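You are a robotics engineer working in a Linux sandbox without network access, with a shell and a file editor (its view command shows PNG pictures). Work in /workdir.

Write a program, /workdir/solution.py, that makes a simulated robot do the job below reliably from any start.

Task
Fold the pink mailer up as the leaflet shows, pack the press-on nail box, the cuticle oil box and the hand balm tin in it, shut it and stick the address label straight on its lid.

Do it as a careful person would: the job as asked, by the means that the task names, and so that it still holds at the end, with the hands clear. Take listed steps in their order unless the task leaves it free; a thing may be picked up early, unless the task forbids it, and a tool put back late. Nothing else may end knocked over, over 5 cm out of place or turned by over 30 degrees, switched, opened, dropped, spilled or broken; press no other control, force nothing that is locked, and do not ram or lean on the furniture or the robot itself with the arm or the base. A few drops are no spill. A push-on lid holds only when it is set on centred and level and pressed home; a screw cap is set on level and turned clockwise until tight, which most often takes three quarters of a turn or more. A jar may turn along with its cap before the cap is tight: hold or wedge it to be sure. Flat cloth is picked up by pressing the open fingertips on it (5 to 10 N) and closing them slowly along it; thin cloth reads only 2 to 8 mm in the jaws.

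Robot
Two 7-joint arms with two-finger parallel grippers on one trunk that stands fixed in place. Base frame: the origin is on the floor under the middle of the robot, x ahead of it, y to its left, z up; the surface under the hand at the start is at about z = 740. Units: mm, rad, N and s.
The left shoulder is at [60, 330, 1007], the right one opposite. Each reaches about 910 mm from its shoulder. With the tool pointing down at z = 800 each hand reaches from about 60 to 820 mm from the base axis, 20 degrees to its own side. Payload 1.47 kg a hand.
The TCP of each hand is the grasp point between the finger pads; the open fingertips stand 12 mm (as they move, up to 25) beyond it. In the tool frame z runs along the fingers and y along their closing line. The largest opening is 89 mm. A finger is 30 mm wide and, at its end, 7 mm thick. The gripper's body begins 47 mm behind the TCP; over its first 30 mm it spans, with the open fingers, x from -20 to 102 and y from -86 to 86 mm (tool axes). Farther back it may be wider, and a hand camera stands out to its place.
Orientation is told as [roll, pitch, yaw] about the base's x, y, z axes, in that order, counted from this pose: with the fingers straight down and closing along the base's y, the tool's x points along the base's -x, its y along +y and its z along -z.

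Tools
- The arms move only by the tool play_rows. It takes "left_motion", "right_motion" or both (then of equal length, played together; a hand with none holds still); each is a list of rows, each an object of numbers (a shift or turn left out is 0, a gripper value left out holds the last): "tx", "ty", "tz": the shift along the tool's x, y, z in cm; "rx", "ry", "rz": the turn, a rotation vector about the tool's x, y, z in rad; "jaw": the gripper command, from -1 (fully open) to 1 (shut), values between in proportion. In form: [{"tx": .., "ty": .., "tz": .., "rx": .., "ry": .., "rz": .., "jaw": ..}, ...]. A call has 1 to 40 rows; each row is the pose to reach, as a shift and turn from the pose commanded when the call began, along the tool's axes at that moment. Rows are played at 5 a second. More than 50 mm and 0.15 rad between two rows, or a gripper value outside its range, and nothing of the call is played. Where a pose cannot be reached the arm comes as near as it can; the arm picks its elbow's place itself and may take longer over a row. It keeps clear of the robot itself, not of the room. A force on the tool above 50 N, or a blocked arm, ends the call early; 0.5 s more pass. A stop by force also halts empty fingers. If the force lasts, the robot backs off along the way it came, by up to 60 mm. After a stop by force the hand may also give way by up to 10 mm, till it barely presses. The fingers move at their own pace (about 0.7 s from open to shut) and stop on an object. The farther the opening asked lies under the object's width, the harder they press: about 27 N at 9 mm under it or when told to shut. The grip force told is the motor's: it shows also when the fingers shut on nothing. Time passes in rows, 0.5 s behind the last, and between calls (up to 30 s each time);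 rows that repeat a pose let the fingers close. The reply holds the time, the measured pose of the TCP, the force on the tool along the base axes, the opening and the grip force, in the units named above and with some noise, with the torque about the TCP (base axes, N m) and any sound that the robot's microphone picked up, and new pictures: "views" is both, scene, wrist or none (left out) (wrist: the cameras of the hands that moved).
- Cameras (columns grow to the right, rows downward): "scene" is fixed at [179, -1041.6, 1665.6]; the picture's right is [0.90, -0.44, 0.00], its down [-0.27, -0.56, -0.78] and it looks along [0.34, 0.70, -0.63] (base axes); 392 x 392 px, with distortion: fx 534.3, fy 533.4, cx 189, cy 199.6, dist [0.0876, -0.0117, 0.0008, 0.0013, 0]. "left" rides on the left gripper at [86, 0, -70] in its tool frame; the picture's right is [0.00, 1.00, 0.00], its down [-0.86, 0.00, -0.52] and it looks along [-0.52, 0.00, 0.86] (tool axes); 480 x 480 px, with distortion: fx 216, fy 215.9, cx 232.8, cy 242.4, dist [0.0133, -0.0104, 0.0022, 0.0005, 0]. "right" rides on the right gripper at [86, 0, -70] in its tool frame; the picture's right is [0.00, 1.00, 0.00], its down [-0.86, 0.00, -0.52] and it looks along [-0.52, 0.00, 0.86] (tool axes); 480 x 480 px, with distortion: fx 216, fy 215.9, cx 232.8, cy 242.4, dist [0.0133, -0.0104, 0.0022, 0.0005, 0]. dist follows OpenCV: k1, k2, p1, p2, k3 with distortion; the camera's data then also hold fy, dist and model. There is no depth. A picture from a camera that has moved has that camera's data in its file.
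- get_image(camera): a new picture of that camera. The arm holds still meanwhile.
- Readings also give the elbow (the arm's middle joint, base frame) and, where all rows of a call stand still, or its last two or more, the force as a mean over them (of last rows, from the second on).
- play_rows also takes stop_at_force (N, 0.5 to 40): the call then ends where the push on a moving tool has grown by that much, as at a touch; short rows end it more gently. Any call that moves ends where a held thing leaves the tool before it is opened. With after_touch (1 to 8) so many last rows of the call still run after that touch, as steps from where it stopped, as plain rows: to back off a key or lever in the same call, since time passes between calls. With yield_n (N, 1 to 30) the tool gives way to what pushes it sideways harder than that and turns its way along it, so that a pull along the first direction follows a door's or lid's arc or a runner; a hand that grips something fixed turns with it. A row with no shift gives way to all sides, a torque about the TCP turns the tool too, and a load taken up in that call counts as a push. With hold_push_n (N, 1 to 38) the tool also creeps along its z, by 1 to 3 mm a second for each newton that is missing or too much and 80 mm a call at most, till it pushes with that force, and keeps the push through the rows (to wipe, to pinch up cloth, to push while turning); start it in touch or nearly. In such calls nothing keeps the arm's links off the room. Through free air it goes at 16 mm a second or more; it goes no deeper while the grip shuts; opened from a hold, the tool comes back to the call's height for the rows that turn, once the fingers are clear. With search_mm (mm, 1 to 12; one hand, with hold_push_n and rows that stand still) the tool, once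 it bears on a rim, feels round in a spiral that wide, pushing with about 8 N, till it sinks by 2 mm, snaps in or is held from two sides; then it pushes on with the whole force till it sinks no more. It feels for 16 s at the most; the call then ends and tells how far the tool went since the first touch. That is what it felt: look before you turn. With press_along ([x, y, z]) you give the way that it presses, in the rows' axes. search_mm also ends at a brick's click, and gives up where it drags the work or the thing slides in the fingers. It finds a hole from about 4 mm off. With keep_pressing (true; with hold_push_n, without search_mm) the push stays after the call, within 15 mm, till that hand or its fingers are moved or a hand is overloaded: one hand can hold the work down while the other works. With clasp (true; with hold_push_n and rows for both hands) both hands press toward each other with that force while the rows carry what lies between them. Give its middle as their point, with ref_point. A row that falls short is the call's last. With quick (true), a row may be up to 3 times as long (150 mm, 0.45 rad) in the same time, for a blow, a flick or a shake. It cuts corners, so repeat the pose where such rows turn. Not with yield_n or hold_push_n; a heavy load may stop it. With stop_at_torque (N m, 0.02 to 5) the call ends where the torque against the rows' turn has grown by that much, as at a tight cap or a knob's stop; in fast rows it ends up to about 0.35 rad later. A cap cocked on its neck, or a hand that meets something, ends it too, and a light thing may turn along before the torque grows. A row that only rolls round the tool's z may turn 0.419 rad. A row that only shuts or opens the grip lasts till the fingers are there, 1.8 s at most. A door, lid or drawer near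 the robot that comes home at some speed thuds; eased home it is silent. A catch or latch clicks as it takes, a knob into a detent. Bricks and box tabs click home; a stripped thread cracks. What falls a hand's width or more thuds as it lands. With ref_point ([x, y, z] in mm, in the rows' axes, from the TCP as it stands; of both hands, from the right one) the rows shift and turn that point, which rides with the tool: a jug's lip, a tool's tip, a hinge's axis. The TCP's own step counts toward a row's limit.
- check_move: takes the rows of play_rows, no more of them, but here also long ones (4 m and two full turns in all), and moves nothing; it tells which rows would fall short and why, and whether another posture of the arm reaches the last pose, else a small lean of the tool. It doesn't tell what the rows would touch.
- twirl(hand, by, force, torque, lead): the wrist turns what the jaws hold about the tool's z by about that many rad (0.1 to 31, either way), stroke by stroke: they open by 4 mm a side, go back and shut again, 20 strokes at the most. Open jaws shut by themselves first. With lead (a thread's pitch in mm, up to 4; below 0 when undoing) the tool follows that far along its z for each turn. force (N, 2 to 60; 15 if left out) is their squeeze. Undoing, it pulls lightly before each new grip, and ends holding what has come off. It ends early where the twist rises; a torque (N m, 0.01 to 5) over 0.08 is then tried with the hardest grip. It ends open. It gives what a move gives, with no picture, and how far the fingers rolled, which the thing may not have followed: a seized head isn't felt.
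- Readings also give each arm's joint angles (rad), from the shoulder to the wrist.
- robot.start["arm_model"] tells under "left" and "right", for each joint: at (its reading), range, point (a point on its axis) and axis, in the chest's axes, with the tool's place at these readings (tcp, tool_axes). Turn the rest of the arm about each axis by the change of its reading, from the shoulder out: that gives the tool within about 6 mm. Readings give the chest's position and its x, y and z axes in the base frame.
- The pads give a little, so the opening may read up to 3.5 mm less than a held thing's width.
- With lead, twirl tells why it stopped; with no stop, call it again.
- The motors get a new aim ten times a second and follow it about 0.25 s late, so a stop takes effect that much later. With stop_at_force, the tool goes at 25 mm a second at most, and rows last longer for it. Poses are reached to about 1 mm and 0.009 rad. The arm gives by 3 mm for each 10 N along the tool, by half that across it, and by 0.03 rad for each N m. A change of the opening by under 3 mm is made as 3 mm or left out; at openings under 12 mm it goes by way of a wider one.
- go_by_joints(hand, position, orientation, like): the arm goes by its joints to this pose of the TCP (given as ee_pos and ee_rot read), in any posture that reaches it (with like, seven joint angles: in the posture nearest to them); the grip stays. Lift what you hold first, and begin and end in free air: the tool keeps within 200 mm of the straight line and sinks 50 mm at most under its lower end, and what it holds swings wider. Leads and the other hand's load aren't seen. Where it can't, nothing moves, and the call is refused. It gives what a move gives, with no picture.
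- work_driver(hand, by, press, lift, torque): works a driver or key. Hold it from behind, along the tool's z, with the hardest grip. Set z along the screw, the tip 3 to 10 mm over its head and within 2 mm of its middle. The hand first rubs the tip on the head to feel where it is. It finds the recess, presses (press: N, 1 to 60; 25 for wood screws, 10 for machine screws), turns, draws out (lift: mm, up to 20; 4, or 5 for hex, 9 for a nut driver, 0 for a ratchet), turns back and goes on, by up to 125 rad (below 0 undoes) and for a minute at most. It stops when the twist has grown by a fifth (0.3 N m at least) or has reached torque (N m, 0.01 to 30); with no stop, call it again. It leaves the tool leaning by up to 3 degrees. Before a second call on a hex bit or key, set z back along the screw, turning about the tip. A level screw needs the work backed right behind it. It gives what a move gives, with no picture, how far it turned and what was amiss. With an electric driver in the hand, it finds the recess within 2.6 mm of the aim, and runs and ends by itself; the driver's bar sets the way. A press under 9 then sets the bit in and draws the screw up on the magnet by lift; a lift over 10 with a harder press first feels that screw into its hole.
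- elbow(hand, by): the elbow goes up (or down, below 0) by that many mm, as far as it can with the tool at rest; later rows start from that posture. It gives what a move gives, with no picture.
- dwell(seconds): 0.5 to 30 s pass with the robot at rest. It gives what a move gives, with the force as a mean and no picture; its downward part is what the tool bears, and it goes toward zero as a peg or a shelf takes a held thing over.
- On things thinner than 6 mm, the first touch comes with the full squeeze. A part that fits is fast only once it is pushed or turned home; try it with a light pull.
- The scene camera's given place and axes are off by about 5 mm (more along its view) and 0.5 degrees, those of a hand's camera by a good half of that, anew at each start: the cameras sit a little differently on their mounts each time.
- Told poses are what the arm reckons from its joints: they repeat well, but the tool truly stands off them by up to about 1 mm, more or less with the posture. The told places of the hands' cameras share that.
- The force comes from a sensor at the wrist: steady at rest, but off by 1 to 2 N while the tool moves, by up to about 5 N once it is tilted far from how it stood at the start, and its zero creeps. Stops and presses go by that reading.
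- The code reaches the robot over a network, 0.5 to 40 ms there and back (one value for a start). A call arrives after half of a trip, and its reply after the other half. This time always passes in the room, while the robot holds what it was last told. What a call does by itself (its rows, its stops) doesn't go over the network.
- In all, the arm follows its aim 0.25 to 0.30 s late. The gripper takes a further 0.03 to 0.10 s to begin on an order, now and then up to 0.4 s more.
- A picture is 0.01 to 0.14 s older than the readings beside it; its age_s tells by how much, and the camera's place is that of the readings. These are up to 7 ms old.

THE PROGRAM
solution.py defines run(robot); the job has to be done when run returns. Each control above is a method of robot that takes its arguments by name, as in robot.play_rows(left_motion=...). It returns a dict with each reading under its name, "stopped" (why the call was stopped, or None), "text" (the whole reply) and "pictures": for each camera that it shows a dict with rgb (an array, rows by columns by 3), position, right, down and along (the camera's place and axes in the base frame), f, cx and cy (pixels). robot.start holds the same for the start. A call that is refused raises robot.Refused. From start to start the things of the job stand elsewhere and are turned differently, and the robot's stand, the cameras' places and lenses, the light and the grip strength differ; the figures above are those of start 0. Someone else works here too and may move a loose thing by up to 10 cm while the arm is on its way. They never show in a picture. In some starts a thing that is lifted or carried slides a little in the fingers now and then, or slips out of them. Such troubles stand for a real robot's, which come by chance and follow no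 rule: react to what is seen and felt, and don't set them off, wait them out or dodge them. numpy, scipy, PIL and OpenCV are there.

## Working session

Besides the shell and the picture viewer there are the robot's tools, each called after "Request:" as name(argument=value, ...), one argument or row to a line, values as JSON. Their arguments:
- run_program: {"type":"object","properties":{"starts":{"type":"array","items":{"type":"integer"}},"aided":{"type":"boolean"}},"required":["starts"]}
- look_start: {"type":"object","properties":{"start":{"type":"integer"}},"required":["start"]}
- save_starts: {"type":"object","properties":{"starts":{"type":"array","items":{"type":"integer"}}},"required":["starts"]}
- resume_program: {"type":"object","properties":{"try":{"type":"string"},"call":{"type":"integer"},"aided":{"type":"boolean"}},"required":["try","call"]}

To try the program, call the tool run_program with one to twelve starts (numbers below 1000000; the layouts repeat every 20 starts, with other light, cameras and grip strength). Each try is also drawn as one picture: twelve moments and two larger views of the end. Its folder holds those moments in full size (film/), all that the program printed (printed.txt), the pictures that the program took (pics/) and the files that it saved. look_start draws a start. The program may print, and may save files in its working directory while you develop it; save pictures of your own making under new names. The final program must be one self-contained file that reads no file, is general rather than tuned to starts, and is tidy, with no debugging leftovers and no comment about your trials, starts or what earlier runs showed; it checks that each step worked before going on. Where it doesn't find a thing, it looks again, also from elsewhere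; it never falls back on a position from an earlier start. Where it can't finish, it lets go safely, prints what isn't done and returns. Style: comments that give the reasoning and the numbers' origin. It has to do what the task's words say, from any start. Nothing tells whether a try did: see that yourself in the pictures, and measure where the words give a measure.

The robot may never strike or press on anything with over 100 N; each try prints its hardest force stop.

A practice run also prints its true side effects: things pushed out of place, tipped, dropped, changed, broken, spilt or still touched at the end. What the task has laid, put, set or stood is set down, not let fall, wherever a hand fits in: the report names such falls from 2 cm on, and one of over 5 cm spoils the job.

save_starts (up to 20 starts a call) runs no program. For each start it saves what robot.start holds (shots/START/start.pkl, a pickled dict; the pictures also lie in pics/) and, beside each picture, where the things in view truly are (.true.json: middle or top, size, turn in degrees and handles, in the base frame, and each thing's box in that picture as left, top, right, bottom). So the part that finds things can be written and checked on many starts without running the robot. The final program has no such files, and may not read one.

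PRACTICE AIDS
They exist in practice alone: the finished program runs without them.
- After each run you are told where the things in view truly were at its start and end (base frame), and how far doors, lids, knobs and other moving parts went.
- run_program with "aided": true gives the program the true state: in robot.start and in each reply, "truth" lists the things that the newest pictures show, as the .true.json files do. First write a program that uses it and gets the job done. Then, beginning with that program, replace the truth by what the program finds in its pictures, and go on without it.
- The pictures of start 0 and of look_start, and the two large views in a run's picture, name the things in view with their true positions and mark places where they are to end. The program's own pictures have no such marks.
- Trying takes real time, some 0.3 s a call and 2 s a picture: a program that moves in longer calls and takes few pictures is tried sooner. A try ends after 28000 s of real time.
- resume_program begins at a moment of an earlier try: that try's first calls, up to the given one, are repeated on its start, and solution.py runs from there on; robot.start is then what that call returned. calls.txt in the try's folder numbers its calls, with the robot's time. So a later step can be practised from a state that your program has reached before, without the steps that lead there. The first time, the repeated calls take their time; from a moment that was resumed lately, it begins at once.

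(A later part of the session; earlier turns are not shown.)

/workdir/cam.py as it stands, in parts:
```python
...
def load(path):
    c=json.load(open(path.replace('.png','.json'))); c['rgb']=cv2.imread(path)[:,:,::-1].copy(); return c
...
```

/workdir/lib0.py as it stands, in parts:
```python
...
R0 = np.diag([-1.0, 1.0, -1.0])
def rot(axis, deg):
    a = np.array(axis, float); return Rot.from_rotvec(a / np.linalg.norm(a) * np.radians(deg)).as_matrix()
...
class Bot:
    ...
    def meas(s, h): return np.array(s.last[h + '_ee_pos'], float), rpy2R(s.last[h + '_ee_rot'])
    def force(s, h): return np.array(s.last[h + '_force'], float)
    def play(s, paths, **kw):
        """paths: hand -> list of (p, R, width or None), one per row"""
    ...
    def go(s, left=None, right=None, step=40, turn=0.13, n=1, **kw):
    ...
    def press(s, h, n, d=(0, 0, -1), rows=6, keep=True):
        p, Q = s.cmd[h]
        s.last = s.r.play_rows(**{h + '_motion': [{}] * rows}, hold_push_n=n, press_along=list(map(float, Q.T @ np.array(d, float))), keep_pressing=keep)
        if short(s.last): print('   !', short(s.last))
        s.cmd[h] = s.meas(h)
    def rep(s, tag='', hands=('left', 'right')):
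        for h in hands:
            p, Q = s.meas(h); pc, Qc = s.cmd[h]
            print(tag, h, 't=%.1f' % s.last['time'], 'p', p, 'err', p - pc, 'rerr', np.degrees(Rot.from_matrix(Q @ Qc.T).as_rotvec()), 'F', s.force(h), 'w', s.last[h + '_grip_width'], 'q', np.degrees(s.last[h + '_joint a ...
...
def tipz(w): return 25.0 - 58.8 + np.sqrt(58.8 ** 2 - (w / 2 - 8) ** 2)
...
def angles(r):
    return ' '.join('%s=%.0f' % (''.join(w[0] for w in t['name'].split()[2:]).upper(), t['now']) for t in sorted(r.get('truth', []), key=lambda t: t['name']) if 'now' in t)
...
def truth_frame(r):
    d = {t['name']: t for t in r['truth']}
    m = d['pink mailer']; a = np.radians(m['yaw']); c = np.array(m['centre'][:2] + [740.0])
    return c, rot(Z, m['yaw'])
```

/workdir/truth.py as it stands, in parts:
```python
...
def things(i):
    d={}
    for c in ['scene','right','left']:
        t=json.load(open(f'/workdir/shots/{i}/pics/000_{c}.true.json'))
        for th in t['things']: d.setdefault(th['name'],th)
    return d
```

View /workdir/v/a.png

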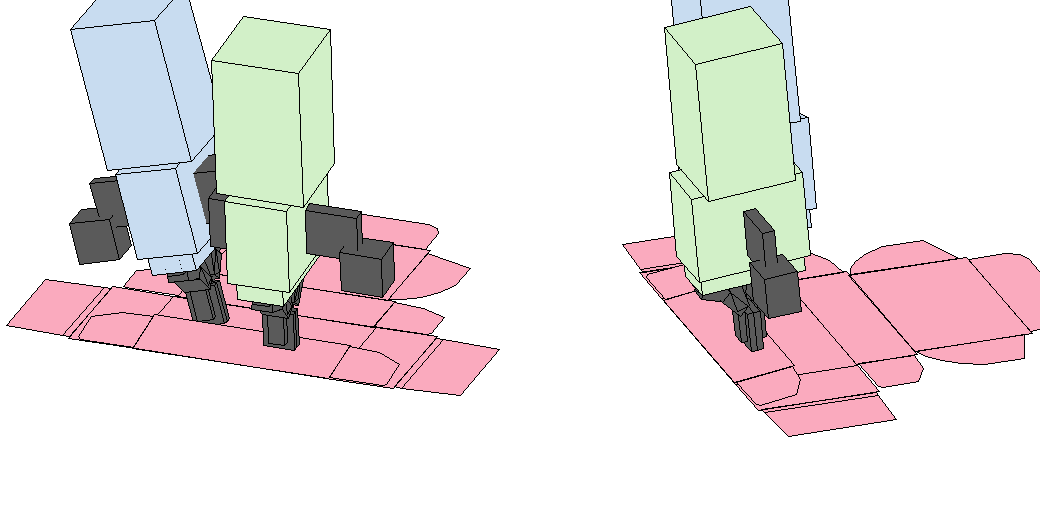

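```bash
cd /workdir; ls; cat lib0.py; cat m_exp.py
```

```text
cam.py
dev.py
geo.py
kin.py
lib0.py
m_exp.py
m_survey.py
pics
runs
shots
solution.py
start0
truth.py
v
import numpy as np, cv2, json, pickle
from scipy.spatial.transform import Rotation as Rot
np.set_printoptions(precision=1, suppress=True, linewidth=160)
R0 = np.diag([-1.0, 1.0, -1.0])
def rot(axis, deg):
    a = np.array(axis, float); return Rot.from_rotvec(a / np.linalg.norm(a) * np.radians(deg)).as_matrix()
def rpy2R(r): return Rot.from_euler('xyz', r).as_matrix() @ R0
def R2rpy(R): return Rot.from_matrix(R @ R0.T).as_euler('xyz')
def jaw_of(w): return float(np.clip(1 - 2 * w / 89.0, -1, 1))
class Bot:
    def __init__(s, robot):
        s.r = robot; s.last = robot.start
        s.cmd = {h: s.meas(h) for h in ('left', 'right')}
    def meas(s, h): return np.array(s.last[h + '_ee_pos'], float), rpy2R(s.last[h + '_ee_rot'])
    def force(s, h): return np.array(s.last[h + '_force'], float)
    def play(s, paths, **kw):
        """paths: hand -> list of (p, R, width or None), one per row"""
        n = len(next(iter(paths.values())))
        for i in range(0, n, 40):
            args = {}
            for h, path in paths.items():
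                p0, Q0 = s.cmd[h]; rows = []
                for p, Q, w in path[i:i + 40]:
                    t = Q0.T @ (p - p0) / 10; rv = Rot.from_matrix(Q0.T @ Q).as_rotvec()
                    row = dict(zip(('tx', 'ty', 'tz', 'rx', 'ry', 'rz'), map(float, np.r_[t, rv])))
                    if w is not None: row['jaw'] = jaw_of(w)
                    rows.append(row)
                args[h + '_motion'] = rows
            k = dict(kw)
            if i + 40 < n: k.pop('views', None)
            s.last = s.r.play_rows(**args, **k)
            for h, path in paths.items():
                s.cmd[h] = s.meas(h) if s.last['stopped'] or 'short by' in s.last['text'] else path[i:i + 40][-1][:2]
            if short(s.last) and 'changed by as much as was asked' not in short(s.last): print('   !', short(s.last))
            if s.last['stopped']: break
        return s.last
    def go(s, left=None, right=None, step=40, turn=0.13, n=1, **kw):
        goals = {h: g for h, g in (('left', left), ('right', right)) if g is not None}
        for h, g in goals.items():
            p0, Q0 = s.cmd[h]
            Q = Q0 if g[1] is None else g[1]
            n = max(n, int(np.ceil(np.linalg.norm(np.array(g[0]) - p0) / step)), int(np.ceil(Rot.from_matrix(Q0.T @ Q).magnitude() / turn)))
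        paths = {}
        for h, g in goals.items():
            p0, Q0 = s.cmd[h]; Q = Q0 if g[1] is None else g[1]
            rv = Rot.from_matrix(Q0.T @ Q).as_rotvec()
            w = g[2] if len(g) > 2 else None
            paths[h] = [(p0 + (np.array(g[0], float) - p0) * (i + 1) / n, Q0 @ Rot.from_rotvec(rv * (i + 1) / n).as_matrix(), w) for i in range(n)]
        return s.play(paths, **kw)
    def press(s, h, n, d=(0, 0, -1), rows=6, keep=True):
        p, Q = s.cmd[h]
        s.last = s.r.play_rows(**{h + '_motion': [{}] * rows}, hold_push_n=n, press_along=list(map(float, Q.T @ np.array(d, float))), keep_pressing=keep)
        if short(s.last): print('   !', short(s.last))
        s.cmd[h] = s.meas(h)
    def rep(s, tag='', hands=('left', 'right')):
        for h in hands:
            p, Q = s.meas(h); pc, Qc = s.cmd[h]
            print(tag, h, 't=%.1f' % s.last['time'], 'p', p, 'err', p - pc, 'rerr', np.degrees(Rot.from_matrix(Q @ Qc.T).as_rotvec()), 'F', s.force(h), 'w', s.last[h + '_grip_width'], 'q', np.degrees(s.last[h + '_joint angles']).round(0))
X, Y, Z = np.eye(3)
def tipz(w): return 25.0 - 58.8 + np.sqrt(58.8 ** 2 - (w / 2 - 8) ** 2)
def short(r):
    ls = [l for l in r['text'].split('\n') if not l.startswith(('time', 'left_', 'right_', 'chest', 'left joints allow', 'right joints allow'))]
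    return ' | '.join(l[:170] for l in ls)
def angles(r):
    return ' '.join('%s=%.0f' % (''.join(w[0] for w in t['name'].split()[2:]).upper(), t['now']) for t in sorted(r.get('truth', []), key=lambda t: t['name']) if 'now' in t)
PIV = {'right outer wall': (98.2, 0), 'left outer wall': (-98.2, 0), 'front wall': (0, -59), 'back wall': (0, 59)}
def truth_frame(r):
    d = {t['name']: t for t in r['truth']}
    m = d['pink mailer']; a = np.radians(m['yaw']); c = np.array(m['centre'][:2] + [740.0])
    return c, rot(Z, m['yaw'])
def run(robot):
    b = Bot(robot)
    b.go(left=([400,400,1000],R0,0),right=([300,-520,900],R0,0))
    E=381
    for name,Q,w,guess in [('-x side',R0,0,lambda d:15 if d<65 else 30),('y closed',rot(Z,-90)@R0,0,lambda d:min(8+d*0.8,55)),('y 40',rot(Z,-90)@R0,40,lambda d:min(28+d*0.8,70)),('y 89',rot(Z,-90)@R0,89,lambda d:min(52+d*0.9,88))]:
        out=[]
        b.go(right=([270,-520,800],Q,w),n=6)
        for d in ([5,20,40,60,70,80,95] if 'x' in name else [3,6,10,20,30,38,45,52,60,70,85] if w==0 else [10,25,38,48,58,70]):
            z=740-d+tipz(w); x=E-guess(d)-12
            b.go(right=([x-5,-520,b.cmd['right'][0][2]],Q)); b.go(right=([x,-520,z],Q))
            r=b.go(right=([x+40,-520,z],Q),step=2,stop_at_force=2.5)
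            p=b.meas('right')[0]; out.append((round(740-p[2]+tipz(w),1),round(E-p[0],1)))
        print(name,' '.join('%s:%s'%o for o in out))
        b.go(right=([270,-520,p[2]],Q))
        b.go(right=([270,-520,800],Q))
```

```bash
cd /workdir; cat geo.py; cat dev.py; cat cam.py; cat kin.py; cat truth.py
```

```text
# offline collision model, all in the mailer frame (u,v,w), table top w=0
TH=2.6
def H(axis,pt,deg):
    R=rot(axis,deg); pt=np.array(pt,float); A=np.eye(4); A[:3,:3]=R; A[:3,3]=pt-R@pt; return A
def panels(a):
    g=lambda k:a.get(k,0); h=TH/2; out={}
    out['base']=(np.eye(4),[(-98.2,-59),(98.2,-59),(98.2,59),(-98.2,59)])
    F=H(-X,(0,-59,h),g('FW')); Bk=H(X,(0,59,h),g('BW')); Ld=Bk@H(X,(0,118,h),g('L')); Tk=Ld@H(X,(0,232,h),g('TF'))
    out['FW']=(F,[(-94.8,-117.6),(94.8,-117.6),(94.8,-59),(-94.8,-59)])
    out['BW']=(Bk,[(-94.8,59),(94.8,59),(94.8,118),(-94.8,118)])
    out['L']=(Ld,[(-87.5,118),(87.5,118),(87.5,232),(-87.5,232)])
    out['TF']=(Tk,[(-82,232),(82,232),(82,268),(77,279),(66,284),(-66,284),(-77,279),(-82,268)])
    for s,n in ((1,'R'),(-1,'L')):
        m=lambda P:[(s*u,v) for u,v in P]
        O=H(-s*Y,(s*98.2,0,h),g(n+'OW')); Tp=O@H(-s*Y,(s*157.3,0,h),g(n+'WT')); I=Tp@H(-s*Y,(s*164.1,0,h),g(n+'IW'))
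        out[n+'OW']=(O,m([(98.2,-59),(157.3,-59),(157.3,59),(98.2,59)]))
        out[n+'WT']=(Tp,m([(157.3,-55.5),(164.1,-55.5),(164.1,55.5),(157.3,55.5)]))
        out[n+'IW']=(I,m([(164.1,-55.5),(219.5,-52.5),(219.5,52.5),(164.1,55.5)]))
        ear=[(94.8,61.2),(146,61.2),(149,64),(149,99.5),(124,113),(94.8,115.5)]
        out[n+'FE']=(F@H(-s*Y,(s*94.8,0,h),g(n+'FE')),m([(u,-v) for u,v in ear]))
        out[n+'BE']=(Bk@H(-s*Y,(s*94.8,0,h),g(n+'BE')),m(ear))
        out[n+'LW']=(Ld@H(-s*Y,(s*87.5,0,h),g(n+'LW')),m([(87.5,120),(100,124),(114,134),(126,149),(135,168),(135,207),(87.5,224)]))
    return out
def hand_boxes(w):
    t=tipz(w); B=[]
    def box(n,lo,hi,R=np.eye(3)): lo,hi=np.array(lo,float),np.array(hi,float); B.append((n,(lo+hi)/2,np.abs(hi-lo)/2,R))
    def bar(n,a,b,hx,hy):
        a,b=np.array([0,*a],float),np.array([0,*b],float); d=b-a; L=np.linalg.norm(d); d/=L
        B.append((n,(a+b)/2,np.array([hx,hy,L/2]),np.c_[X,np.cross(d,X),d]))
    for s,n in ((1,'+'),(-1,'-')):
        y=w/2
        box('pad'+n,(-15,s*y,t-38),(15,s*(y+6),t)); box('rib'+n,(-8,s*(y+6),t-42),(8,s*(y+12.6),t-7.5))
        bar('link'+n,(s*(y+8),t-41),(s*(y+24),t-59),13,6); bar('knuckle'+n,(s*(y+20),t-58),(s*(y+44-w*0.08),t-68),10,7)
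        bar('inner'+n,(s*(y+9),t-44),(s*18,-55),13,6); bar('outer'+n,(s*(y+42-w*0.08),t-68),(s*40,-95),8,7)
    box('palm',(-22,-50,-47),(22,50,-65)); box('body',(-30,-54,-65),(30,54,-150)); box('wrist',(-42,-42,-150),(42,42,-290))
    box('xbox',(-58,-20,-80),(-28,20,-130)); box('cam',(66,-16,-52),(106,16,-92)); box('camarm',(30,-6,-80),(80,6,-125))
    return B
def box_pts(c,h,R,step=5):
    g=[np.linspace(-x,x,max(2,int(2*x/step)+2)) for x in h]
    P=np.stack(np.meshgrid(*g,indexing='ij'),-1).reshape(-1,3)
    P=P[(np.abs(np.abs(P)-h)<1e-6).any(1)]
    return P@R.T+c
_hp={}
def hand_pts(w):
    k=round(w)
    if k not in _hp:
        Ps=[];ns=[]
        for n,c,h,R in hand_boxes(k):
            P=box_pts(c,h,R,2.5 if n[:3] in('pad','rib') else 5 if h.max()<30 else 9); Ps.append(P); ns+=[n]*len(P)
        _hp[k]=(np.vstack(Ps),np.array(ns))
    return _hp[k]
def sd_box(P,c,h,R):
    d=np.abs((P-c)@R)-h; return np.linalg.norm(np.maximum(d,0),axis=1)+np.minimum(d.max(1),0)
def sd_panel(P,A,poly):
    q=(P-A[:3,3])@A[:3,:3]; poly=np.array(poly,float); e=np.roll(poly,-1,0)-poly; n=np.c_[e[:,1],-e[:,0]]; n/=np.linalg.norm(n,axis=1)[:,None]
    if ((poly.mean(0)-poly[0])@n[0])>0: n=-n
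    d=np.c_[(q[:,:2]@n.T-(poly*n).sum(1)).max(1),np.abs(q[:,2]-TH/2)-TH/2]
    return np.linalg.norm(np.maximum(d,0),axis=1)+np.minimum(d.max(1),0)
def clear(pose,a=None,other=None,edge=-1e4,within=8,base=np.eye(4)):
    p,Q,w=pose; P,ns=hand_pts(w); P=P@Q.T+p; res=[]
    def add(n,d):
        i=d.argmin()
        if d[i]<(within if n!='hand' else 40): res.append((round(float(d[i]),1),n,str(ns[i])))
    add('table',sd_box(P,np.array([0,edge+1e4,-15]),np.array([1e4,1e4,15]),np.eye(3)) if edge>-1e4 else P[:,2])
    if a is not None:
        for n,(A,poly) in panels(a).items(): add(n,sd_panel(P,base@A,poly))
    if other is not None:
        p2,Q2,w2=other; add('hand',np.min([sd_box(P,Q2@c+p2,h,Q2@R) for n,c,h,R in hand_boxes(w2)],0))
    return ' '.join('%s/%s:%s'%(n,k,d) for d,n,k in sorted(res))
def draw(a,poses,views=((-70,25),(-20,25)),s=1.1,size=520,edge=None,ctr=(0,20,70),base=np.eye(4)):
    faces=[]
    for n,(A,poly) in panels(a).items():
        A=base@A; faces.append((np.array([[u,v,TH/2] for u,v in poly])@A[:3,:3].T+A[:3,3],(190,170,250)))
    for k,(p,Q,w) in enumerate(poses):
        for n,c,h,R in hand_boxes(w):
            for ax in range(3):
                for sg in(-1,1):
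                    i,j=[x for x in range(3) if x!=ax]; F=np.zeros((4,3)); F[:,ax]=sg*h[ax]; F[:,i]=np.array([-1,1,1,-1])*h[i]; F[:,j]=np.array([-1,-1,1,1])*h[j]
                    faces.append(((F@R.T+c)@Q.T+p,(90,90,90) if n not in('palm','body','wrist') else [(240,220,200),(200,240,210)][k%2]))
    out=[]
    for az,el in views:
        d=np.array([np.cos(np.radians(az))*np.cos(np.radians(el)),np.sin(np.radians(az))*np.cos(np.radians(el)),np.sin(np.radians(el))]); r=np.cross(Z,d); r/=np.linalg.norm(r); up=np.cross(d,r)
        im=np.full((size,size,3),255,np.uint8); zb=np.full((size,size),-1e9); yy,xx=np.mgrid[:size,:size]
        for F,col in faces:
            F=F-ctr; q=np.c_[F@r*s+size/2,size/2-F@up*s]; z=F@d; m=np.zeros((size,size),np.uint8); cv2.fillPoly(m,[q.round().astype(np.int32)],1); cv2.polylines(m,[q.round().astype(np.int32)],True,2)
            k=np.linalg.lstsq(np.c_[q,np.ones(len(q))],z,rcond=None)[0]; zz=np.clip(k[0]*xx+k[1]*yy+k[2],z.min(),z.max())+(m==2)*1.0; vis=(m>0)&(zz>zb); zb[vis]=zz[vis]; im[vis]=col; im[vis&(m==2)]=0
        out.append(im)
    return np.hstack(out)
exec(open('/workdir/lib0.py').read()); exec(open('/workdir/kin.py').read())
from cam import *
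from truth import things
X,Y,Z=np.eye(3)
exec(open('/workdir/geo.py').read())
import numpy as np, cv2, json, pickle
def K(c): return np.array([[c['f'],0,c['cx']],[0,c.get('fy',c['f']),c['cy']],[0,0,1.0]])
def Rc(c): return np.array([c['right'],c['down'],c['along']],float)
def rays(c,px):
    px=np.asarray(px,float).reshape(-1,1,2)
    n=cv2.undistortPoints(px,K(c),np.array(c['dist'],float)).reshape(-1,2)
    return np.c_[n,np.ones(len(n))]@Rc(c)
def onplane(c,px,z):
    d=rays(c,px); p=np.array(c['position'],float)
    return p+d*((z-p[2])/d[:,2])[:,None]
def proj(c,P):
    q=(np.asarray(P,float).reshape(-1,3)-np.array(c['position']))@Rc(c).T
    x=q[:,0]/q[:,2]; y=q[:,1]/q[:,2]; k1,k2,p1,p2,k3=c['dist']
    r2=x*x+y*y; g=1+k1*r2+k2*r2*r2+k3*r2**3
    xd=x*g+2*p1*x*y+p2*(r2+2*x*x); yd=y*g+p1*(r2+2*y*y)+2*p2*x*y
    return np.c_[c['f']*xd+c['cx'],c.get('fy',c['f'])*yd+c['cy']]
def load(path):
    c=json.load(open(path.replace('.png','.json'))); c['rgb']=cv2.imread(path)[:,:,::-1].copy(); return c
def start(i): return pickle.load(open(f'/workdir/shots/{i}/start.pkl','rb'))
def tri(cs,pxs):
    A=np.zeros((3,3)); b=np.zeros(3)
    for c,px in zip(cs,pxs):
        d=rays(c,px)[0]; d/=np.linalg.norm(d); M=np.eye(3)-np.outer(d,d); A+=M; b+=M@np.array(c['position'])
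    return np.linalg.solve(A,b)
def ortho(c,o,u,v,w,h,s):
    # picture of the plane o+a*u+b*v, a in [-w/2,w/2] to the right, b up
    a,b=np.meshgrid((np.arange(int(w*s))+.5)/s-w/2, h/2-(np.arange(int(h*s))+.5)/s)
    P=np.array(o)+a[...,None]*np.array(u)+b[...,None]*np.array(v)
    q=proj(c,P.reshape(-1,3)).reshape(a.shape+(2,)).astype(np.float32)
    return cv2.remap(np.ascontiguousarray(c['rgb'][:,:,::-1]),q[...,0],q[...,1],cv2.INTER_CUBIC)
class Arm:
    def __init__(s, start, h):
        m = start['arm_model'][h]
        C = np.array(start['chest axes'], float); c = np.array(start['chest position'], float)
        s.q0 = np.array(m['at']); s.lim = np.array(m['range'])
        s.pt = np.array(m['point']) @ C + c
        s.ax = np.array(m['axis']) @ C; s.ax /= np.linalg.norm(s.ax, axis=1)[:, None]
        s.tcp = np.array(m['tcp']) @ C + c
        s.R = Rot.from_matrix((np.array(m['tool_axes']) @ C).T).as_matrix()
        s.Kx = np.array([[[0, -a[2], a[1]], [a[2], 0, -a[0]], [-a[1], a[0], 0]] for a in s.ax]); s.K2 = s.Kx @ s.Kx
    def fk(s, q):
        d = q - s.q0
        E = np.eye(3) + np.sin(d)[:, None, None] * s.Kx + (1 - np.cos(d))[:, None, None] * s.K2
        R = np.eye(3); t = np.zeros(3); P = np.zeros((7, 3)); A = np.zeros((7, 3))
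        for i in range(7):
            P[i] = R @ s.pt[i] + t; A[i] = R @ s.ax[i]
            R = R @ E[i]; t = P[i] - R @ s.pt[i]
        return R @ s.tcp + t, R @ s.R, P, A
    def ik(s, p, Q, q, margin=0.05, it=60):
        q = np.array(q, float); lo, hi = s.lim[:, 0] + margin, s.lim[:, 1] - margin
        for k in range(it):
            p1, Q1, P, A = s.fk(q)
            e = np.r_[(p - p1) / 300, cv2.Rodrigues(Q @ Q1.T)[0].ravel()]
            if np.abs(e).max() < 3e-4: return q, True
            J = np.vstack([np.cross(A, p1 - P).T / 300, A.T])
            free = np.ones(7)
            for _ in range(3):
                Jf = J * free
                dq = Jf.T @ np.linalg.solve(Jf @ Jf.T + 2e-3 * np.eye(6), e)
                out = ((q + dq < lo) & (dq < 0) & (q < lo + 1e-3)) | ((q + dq > hi) & (dq > 0) & (q > hi - 1e-3))
                if not out.any(): break
                free[out] = 0
            q = np.clip(q + dq * min(1, 0.3 / (np.abs(dq).max() + 1e-9)), lo, hi)
        return q, False
import json
def things(i):
    d={}
    for c in ['scene','right','left']:
        t=json.load(open(f'/workdir/shots/{i}/pics/000_{c}.true.json'))
        for th in t['things']: d.setdefault(th['name'],th)
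    return d
```

View /workdir/start0/pics/000_scene.png

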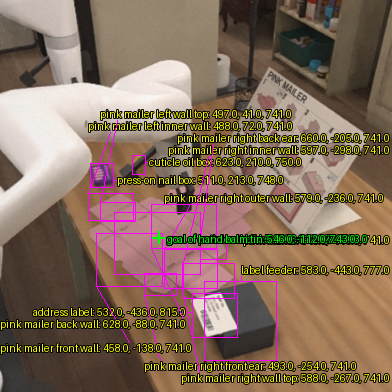

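```bash
cd /workdir; ls v runs runs/015_start0 runs/014_start0; python3 -c "
from truth import things
import json
for k,v in things(0).items(): print(json.dumps(v))
" | cut -c1-420
```

```text
runs:
002_start0
003_start0
004_start0
005_start0
006_start0
007_start0
008_start0
009_start0
010_start0
011_start0
012_start0
013_start0
014_start0
015_start0

runs/014_start0:
calls.txt
film
film.png
pics
printed.txt
solution.py

runs/015_start0:
calls.txt
film
film.png
pics
printed.txt
solution.py

v:
a.png
b.png
c.png
{"name": "pink mailer", "centre": [543.0, -113.0, 741.0], "size": [196.0, 118.0, 3.0], "yaw": -74.0, "tilt": 0, "foot_top_z": [740.0, 743.0], "box": [114, 212, 200, 274]}
{"name": "press-on nail box", "centre": [511.0, 213.0, 748.0], "size": [85.0, 52.0, 17.0], "yaw": -100.0, "tilt": 0, "foot_top_z": [740.0, 757.0], "box": [90, 163, 113, 187]}
{"name": "pink mailer inside", "top": [546.0, -112.0, 743.0], "size": [152.0, 91.0], "yaw": -74.0}
{"name": "cuticle oil box", "centre": [623.0, 210.0, 750.0], "size": [80.0, 26.0, 20.0], "yaw": 48.0, "tilt": 0, "foot_top_z": [740.0, 760.0], "box": [132, 155, 145, 174]}
{"name": "hand balm tin", "centre": [696.0, 126.0, 749.0], "size": [50.0, 50.0, 18.0], "yaw": -86.0, "tilt": 0, "foot_top_z": [740.0, 758.0]}
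{"name": "address label", "centre": [532.0, -436.0, 815.0], "size": [96.0, 64.0, 0.0], "yaw": -99.0, "tilt": 0, "foot_top_z": [815.0, 816.0], "box": [192, 293, 237, 337]}
{"name": "pink mailer right outer wall", "centre": [579.0, -236.0, 741.0], "moves": "turns", "axis": [-0.96, -0.28, 0.0], "pivot": [570.0, -207.0, 741.0], "now": -0.0, "shut_open": [90.0, 0.0], "box": [164, 249, 217, 288]}
{"name": "pink mailer right front ear", "centre": [493.0, -254.0, 741.0], "handles": [[503.0, -273.0, 741.0]], "moves": "turns", "axis": [-0.96, -0.28, 0.0], "pivot": [484.0, -229.0, 741.0], "now": -0.0, "shut_open": [90.0, 0.0], "box": [144, 273, 176, 295]}
{"name": "pink mailer right wall top", "centre": [588.0, -267.0, 741.0], "moves": "turns", "axis": [-0.96, -0.28, 0.0], "pivot": [587.0, -264.0, 741.0], "now": 0.0, "shut_open": [90.0, 0.0], "box": [182, 263, 217, 288]}
{"name": "pink mailer right inner wall", "centre": [597.0, -298.0, 741.0], "handles": [[603.0, -319.0, 741.0]], "moves": "turns", "axis": [-0.96, -0.28, 0.0], "pivot": [589.0, -270.0, 741.0], "now": 0.0, "shut_open": [90.0, 0.0], "box": [183, 263, 234, 298]}
{"name": "pink mailer right back ear", "centre": [660.0, -205.0, 741.0], "handles": [[662.0, -226.0, 741.0]], "moves": "turns", "axis": [-0.96, -0.28, 0.0], "pivot": [655.0, -179.0, 741.0], "now": 0.0, "shut_open": [90.0, 0.0], "box": [200, 238, 226, 259]}
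{"name": "pink mailer front wall", "centre": [458.0, -138.0, 741.0], "moves": "turns", "axis": [-0.28, 0.96, 0.0], "pivot": [486.0, -130.0, 741.0], "now": 0.0, "shut_open": [90.0, 0.0], "box": [96, 233, 162, 286]}
{"name": "label feeder", "centre": [583.0, -443.0, 777.0], "size": [120.0, 118.0, 75.0], "yaw": -99.0, "tilt": 0, "foot_top_z": [740.0, 815.0], "box": [204, 281, 276, 360]}
{"name": "pink mailer back wall", "centre": [628.0, -88.0, 741.0], "moves": "turns", "axis": [0.28, -0.96, 0.0], "pivot": [599.0, -96.0, 741.0], "now": -0.0, "shut_open": [90.0, 0.0], "box": [151, 204, 216, 248]}
{"name": "pink mailer left inner wall", "centre": [488.0, 72.0, 741.0], "handles": [[482.0, 93.0, 741.0]], "moves": "turns", "axis": [0.96, 0.28, 0.0], "pivot": [496.0, 44.0, 741.0], "now": 0.0, "shut_open": [90.0, 0.0], "box": [88, 193, 133, 220]}
{"name": "pink mailer left wall top", "centre": [497.0, 41.0, 741.0], "moves": "turns", "axis": [0.96, 0.28, 0.0], "pivot": [498.0, 38.0, 741.0], "now": 0.0, "shut_open": [90.0, 0.0], "box": [100, 202, 135, 221]}
```

```bash
cd /workdir; cat m_survey.py; ls runs/002_start0/pics runs/003_start0/pics; cat runs/015_start0/printed.txt | tail -20; python3 -c "
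import json
for c in ['scene','right','left']:
    t=json.load(open(f'shots/0/pics/000_{c}.true.json'))
    print(c,[k for k in t], [x['name'] for x in t['things']])
"
```

```text
def run(robot):
    b = Bot(robot)
    c, M = truth_frame(robot.start)
    W=lambda u,v,w: c+M@np.array([u,v,w],float)
    B=M@rot(Z,90)@R0   # tool down, camera to the front, closing along u
    b.go(left=([400,400,1000],R0,0))
    for u,v in [(0,-50),(130,-50),(0,130)]:
        b.go(right=(W(u,v+40,130),B,89),views='wrist')
    b.go(right=(W(0,50,260),B,89),views='wrist')
    b.go(right=([720,-330,900],rot(Z,-90)@R0,0))
    for ax,a in [(Y,15),(Y,30),(Y,45),(Y,60),(Y,-30),(X,-15),(X,-30),(X,15),(X,30)]:
        Q=rot(ax,-a)@rot(Z,-90)@R0
        if ax is Y and a<0: tip=np.array([420,-560,740.])
        else: tip=np.array([720,-300,740.])
        if ax is Y and a<0: continue
        p=tip-Q[:,2]*24.5
        b.go(right=(p+Z*25,Q,0))
        r=b.go(right=(p-Z*5,None),step=1,stop_at_force=2)
        pm,Qm=b.meas('right')
        print('TOUCH',ax,a,'down in tool',np.round(Qm.T@-Z*100),'support',round(pm[2]-740,1),b.force('right'))
        b.go(right=(p+Z*35,None,0))
runs/002_start0/pics:
000_left.json
000_left.png
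000_right.json
000_right.png
000_scene.json
000_scene.png
002_right.json
002_right.png
004_right.json
004_right.png
005_right.json
005_right.png
006_right.json
006_right.png
008_right.json
008_right.png
009_right.json
009_right.png
010_right.json
010_right.png
012_right.json
012_right.png
013_right.json
013_right.png
016_right.json
016_right.png
017_right.json
017_right.png
017_scene.json
017_scene.png

runs/003_start0/pics:
000_left.json
000_left.png
000_right.json
000_right.png
000_scene.json
000_scene.png
005_left.json
005_left.png
007_left.json
007_left.png
010_left.json
010_left.png
012_left.json
012_left.png
015_left.json
015_left.png
017_left.json
017_left.png
019_left.json
019_left.png
022_left.json
022_left.png
024_left.json
024_left.png
029_left.json
029_left.png
-x side 4.7:16.1 19.7:16.4 39.9:17.1 60.2:16.9 70.6:17.1 79.6:22.3 95.5:24.7
y closed 2.8:7.6 6.3:7.6 9.4:14.1 20.1:14.6 30.1:14.3 38.0:14.2 44.2:18.0 52.6:26.4 59.4:47.0 70.7:52.9 84.7:52.7
y 40 10.2:35.0 25.6:35.1 37.8:35.0 47.6:43.0 58.1:53.8 69.8:70.3
y 89 10.5:59.4 24.7:59.3 38.1:59.3 48.2:67.4 57.8:76.6 69.7:82.4
scene ['time_s', 'things'] ['pink mailer', 'press-on nail box', 'pink mailer inside', 'cuticle oil box', 'hand balm tin', 'address label', 'pink mailer right outer wall', 'pink mailer right front ear', 'pink mailer right wall top', 'pink mailer right inner wall', 'pink mailer right back ear', 'pink mailer front wall', 'label feeder', 'pink mailer back wall', 'pink mailer left inner wall', 'pink mailer left wall top']
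right ['time_s', 'things'] ['pink mailer', 'press-on nail box', 'pink mailer inside', 'cuticle oil box', 'hand balm tin', 'address label', 'pink mailer right outer wall', 'pink mailer right front ear', 'pink mailer right wall top', 'pink mailer right inner wall', 'pink mailer right back ear', 'pink mailer front wall', 'label feeder', 'pink mailer back wall', 'pink mailer left inner wall', 'pink mailer left wall top']
left ['time_s', 'things'] ['pink mailer', 'press-on nail box', 'pink mailer inside', 'cuticle oil box', 'hand balm tin', 'address label', 'pink mailer right outer wall', 'pink mailer right front ear', 'pink mailer right wall top', 'pink mailer right inner wall', 'pink mailer right back ear', 'pink mailer front wall', 'label feeder', 'pink mailer back wall', 'pink mailer left inner wall', 'pink mailer left wall top']
```

View /workdir/shots/0/pics/000_right.png

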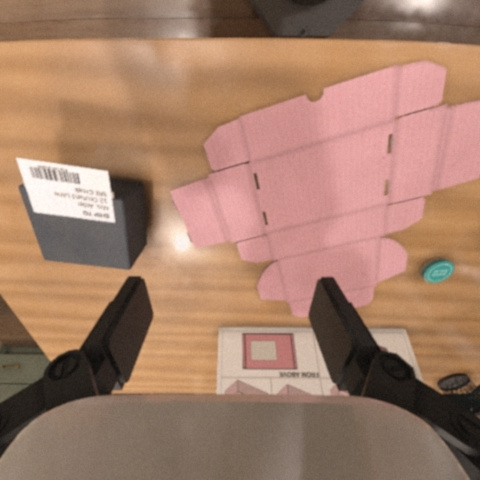

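```bash
cd /workdir; python3 - <<'E'
import cv2,glob,numpy as np
fs=sorted(glob.glob('runs/002_start0/pics/*right.png'))[1:]
ims=[cv2.resize(cv2.imread(f),(300,300)) for f in fs]
for im,f in zip(ims,fs): cv2.putText(im,f[-13:-4],(5,15),0,0.5,(0,255,255),1)
while len(ims)%4: ims.append(ims[0]*0)
cv2.imwrite('v/a.png',np.vstack([np.hstack(ims[i:i+4]) for i in range(0,len(ims),4)]))
E
```

```text
(no output)
```

View /workdir/v/a.png

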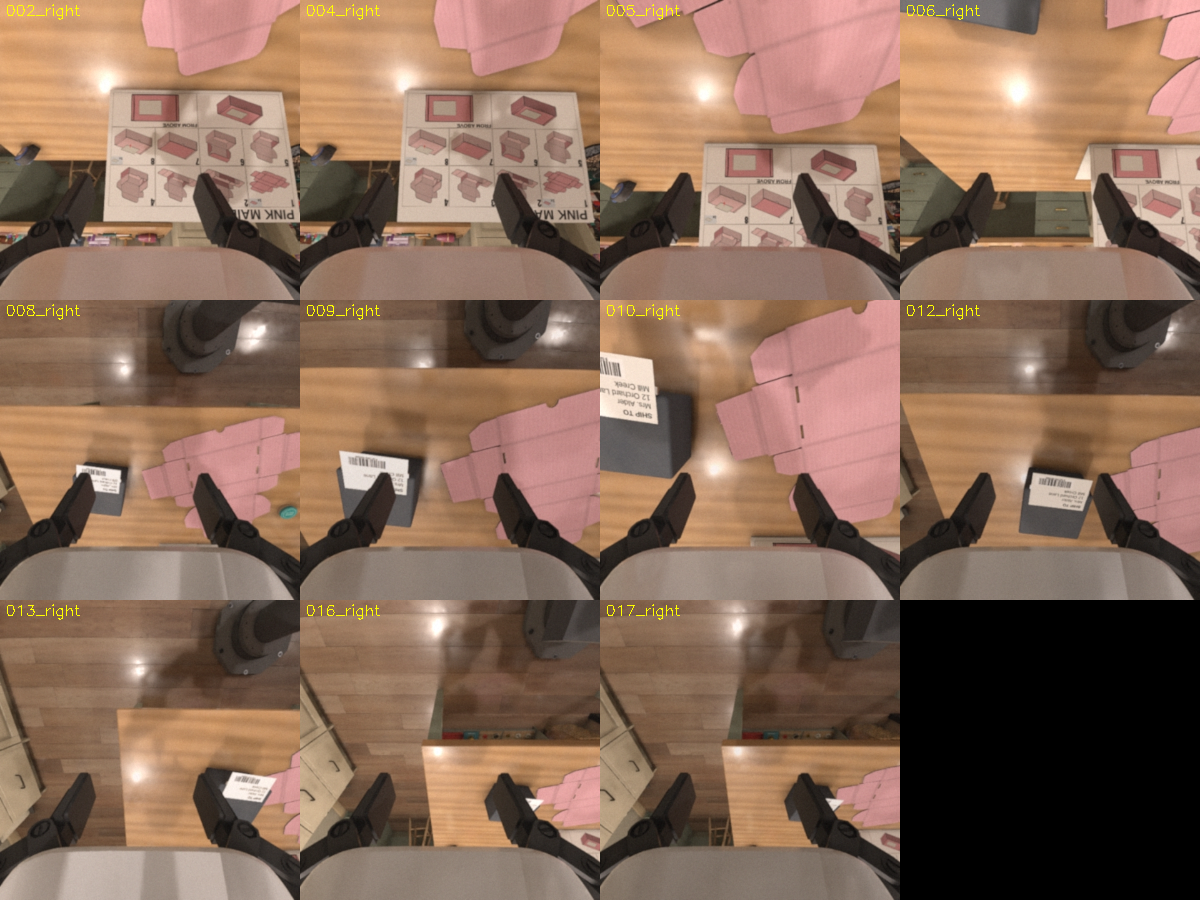

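```bash
cd /workdir; cat >> lib0.py <<'E'
def unit(a): a = np.array(a, float); return a / np.linalg.norm(a)
def aim(z, x):
    z = unit(z); x = unit(np.array(x, float) - z * (z @ np.array(x, float))); return np.c_[x, np.cross(z, x), z]
def swing_twist(h, Q):
    z = Q[:, 2]; ax = np.cross(-Z, z); s = np.linalg.norm(ax)
    sw = ax / s * np.arctan2(s, -z[2]) if s > 1e-9 else np.zeros(3)
    T = Rot.from_rotvec(-sw).as_matrix() @ Q @ R0.T; yaw = np.degrees(np.arctan2(T[1, 0], T[0, 0]))
    lo = -25 if h == 'left' else -300
    return sw, (yaw - lo) % 360 + lo
def T(tip, Q, w, off=(0, 0)):
    return np.array(tip, float) - Q @ np.array([off[0], off[1], tipz(w)]), Q, w
def fly(b, step=45, **goals):
    kw = {k: goals.pop(k) for k in list(goals) if k not in ('left', 'right')}
    st = {}; n = 1
    for h, g in goals.items():
        p0, Q0 = b.cmd[h]; s0, y0 = swing_twist(h, Q0); s1, y1 = swing_twist(h, g[1]); st[h] = p0, s0, y0, s1, y1
        n = max(n, int(np.ceil(np.linalg.norm(g[0] - p0) / step)), int(np.ceil(np.hypot(np.linalg.norm(s1 - s0), np.radians(y1 - y0)) / 0.135)))
    paths = {}
    for h, g in goals.items():
        p0, s0, y0, s1, y1 = st[h]
        paths[h] = [(p0 + (g[0] - p0) * t, Rot.from_rotvec(s0 + (s1 - s0) * t).as_matrix() @ rot(Z, y0 + (y1 - y0) * t) @ R0, g[2]) for t in np.arange(1, n + 1) / n]
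    return b.play(paths, **kw)
def up(g, d): return (g[0] + (Z * d if np.isscalar(d) else d),) + tuple(g[1:])
def back(g, d): return (g[0] - g[1][:, 2] * d,) + tuple(g[1:])
def wide(g, w): return (g[0], g[1], w)
class Fr:
    def __init__(s, c, M): s.c, s.M = np.array(c, float), M
    def __call__(s, g): return (s.c + s.M @ g[0], s.M @ g[1], g[2])
    def pt(s, *p): return s.c + s.M @ np.array(p, float)
def state(b, tag=''):
    r = b.last; d = {t['name']: t for t in r['truth']}; m = d.get('pink mailer')
    print(tag, 't=%.0f' % r['time'], 'box', m and (m['centre'], m['yaw'], m['tilt']), ' '.join(a for a in angles(r).split() if not a.endswith(('=0', '=-0'))), 'FL', b.force('left'), 'FR', b.force('right'), 'w', r['left_grip_width'], r['right_grip_width'])
E
cat > m_exp.py <<'E'
def fwgrip(th, u=-40, r=29, roll=0, w=0, side=-1):
    d = np.array([0, -np.cos(np.radians(th)), np.sin(np.radians(th))])
    Q = aim(-(d * np.cos(np.radians(roll)) + side * X * np.sin(np.radians(roll))), side * X)
    return (np.array([u, -59, 1.3]) + d * r - Q[:, 2] * 24.4, Q, w)
def run(robot):
    b = Bot(robot); E = 381
    F = Fr(*truth_frame(robot.start))
    Q = aim(-Z, -Y)
    fly(b, left=(np.array([430, 250, 950.]), rot(Z, 270) @ R0, 89), right=up(F(T([0, 30, 3], Q, 89)), 60))
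    b.go(right=F(T([0, 30, 5], Q, 89)))
    b.press('right', 15, keep=False); state(b, 'pressed')
    p, Qr = b.cmd['right']; tgt = np.array([E + 75 + 30, F.c[1], p[2]])
    b.go(right=(tgt, R0), step=8, hold_push_n=15, views='scene'); b.cmd['right'] = b.meas('right'); state(b, 'dragged'); print(tgt, b.cmd['right'][0])
    b.go(right=up(b.cmd['right'], 30), views='both')
    F = Fr(*truth_frame(b.last))
    Qh = aim(rot(Y, 25) @ -Z, X)
    fly(b, right=up(F(T([70, 85, 3], Qh, 0)), 40), left=up(back(F(fwgrip(40, w=89)), 70), -5))
    b.go(right=F(T([70, 85, 9], Qh, 0))); b.press('right', 15)
    b.go(left=up(F(fwgrip(40, w=89)), -5)); state(b, 'before')
    b.play({'left': [F(fwgrip(40, w=w)) for w in (75, 60, 45, 30, 15, 0, 0, 0)]}, views='both'); state(b, 'gripped')
    th0 = 40
    for th in (60, 90, 120, 145):
        b.play({'left': [F(fwgrip(t)) for t in list(np.arange(th0, th, 5)) + [th] * 3]}, views='scene'); state(b, 'at %d' % th); print('   torque', b.last['left_ft_torque'])
        th0 = max(40, th * 0.55)
        b.play({'left': [F(fwgrip(t)) for t in list(np.arange(th, th0, -5)) + [th0]] + [F(fwgrip(th0, w=70))] * 6}, views='scene'); state(b, '  rest')
        b.play({'left': [F(fwgrip(th0))] * 6})
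    b.rep()
E
cat lib0.py m_exp.py > solution.py
```

```text
(no output)
```

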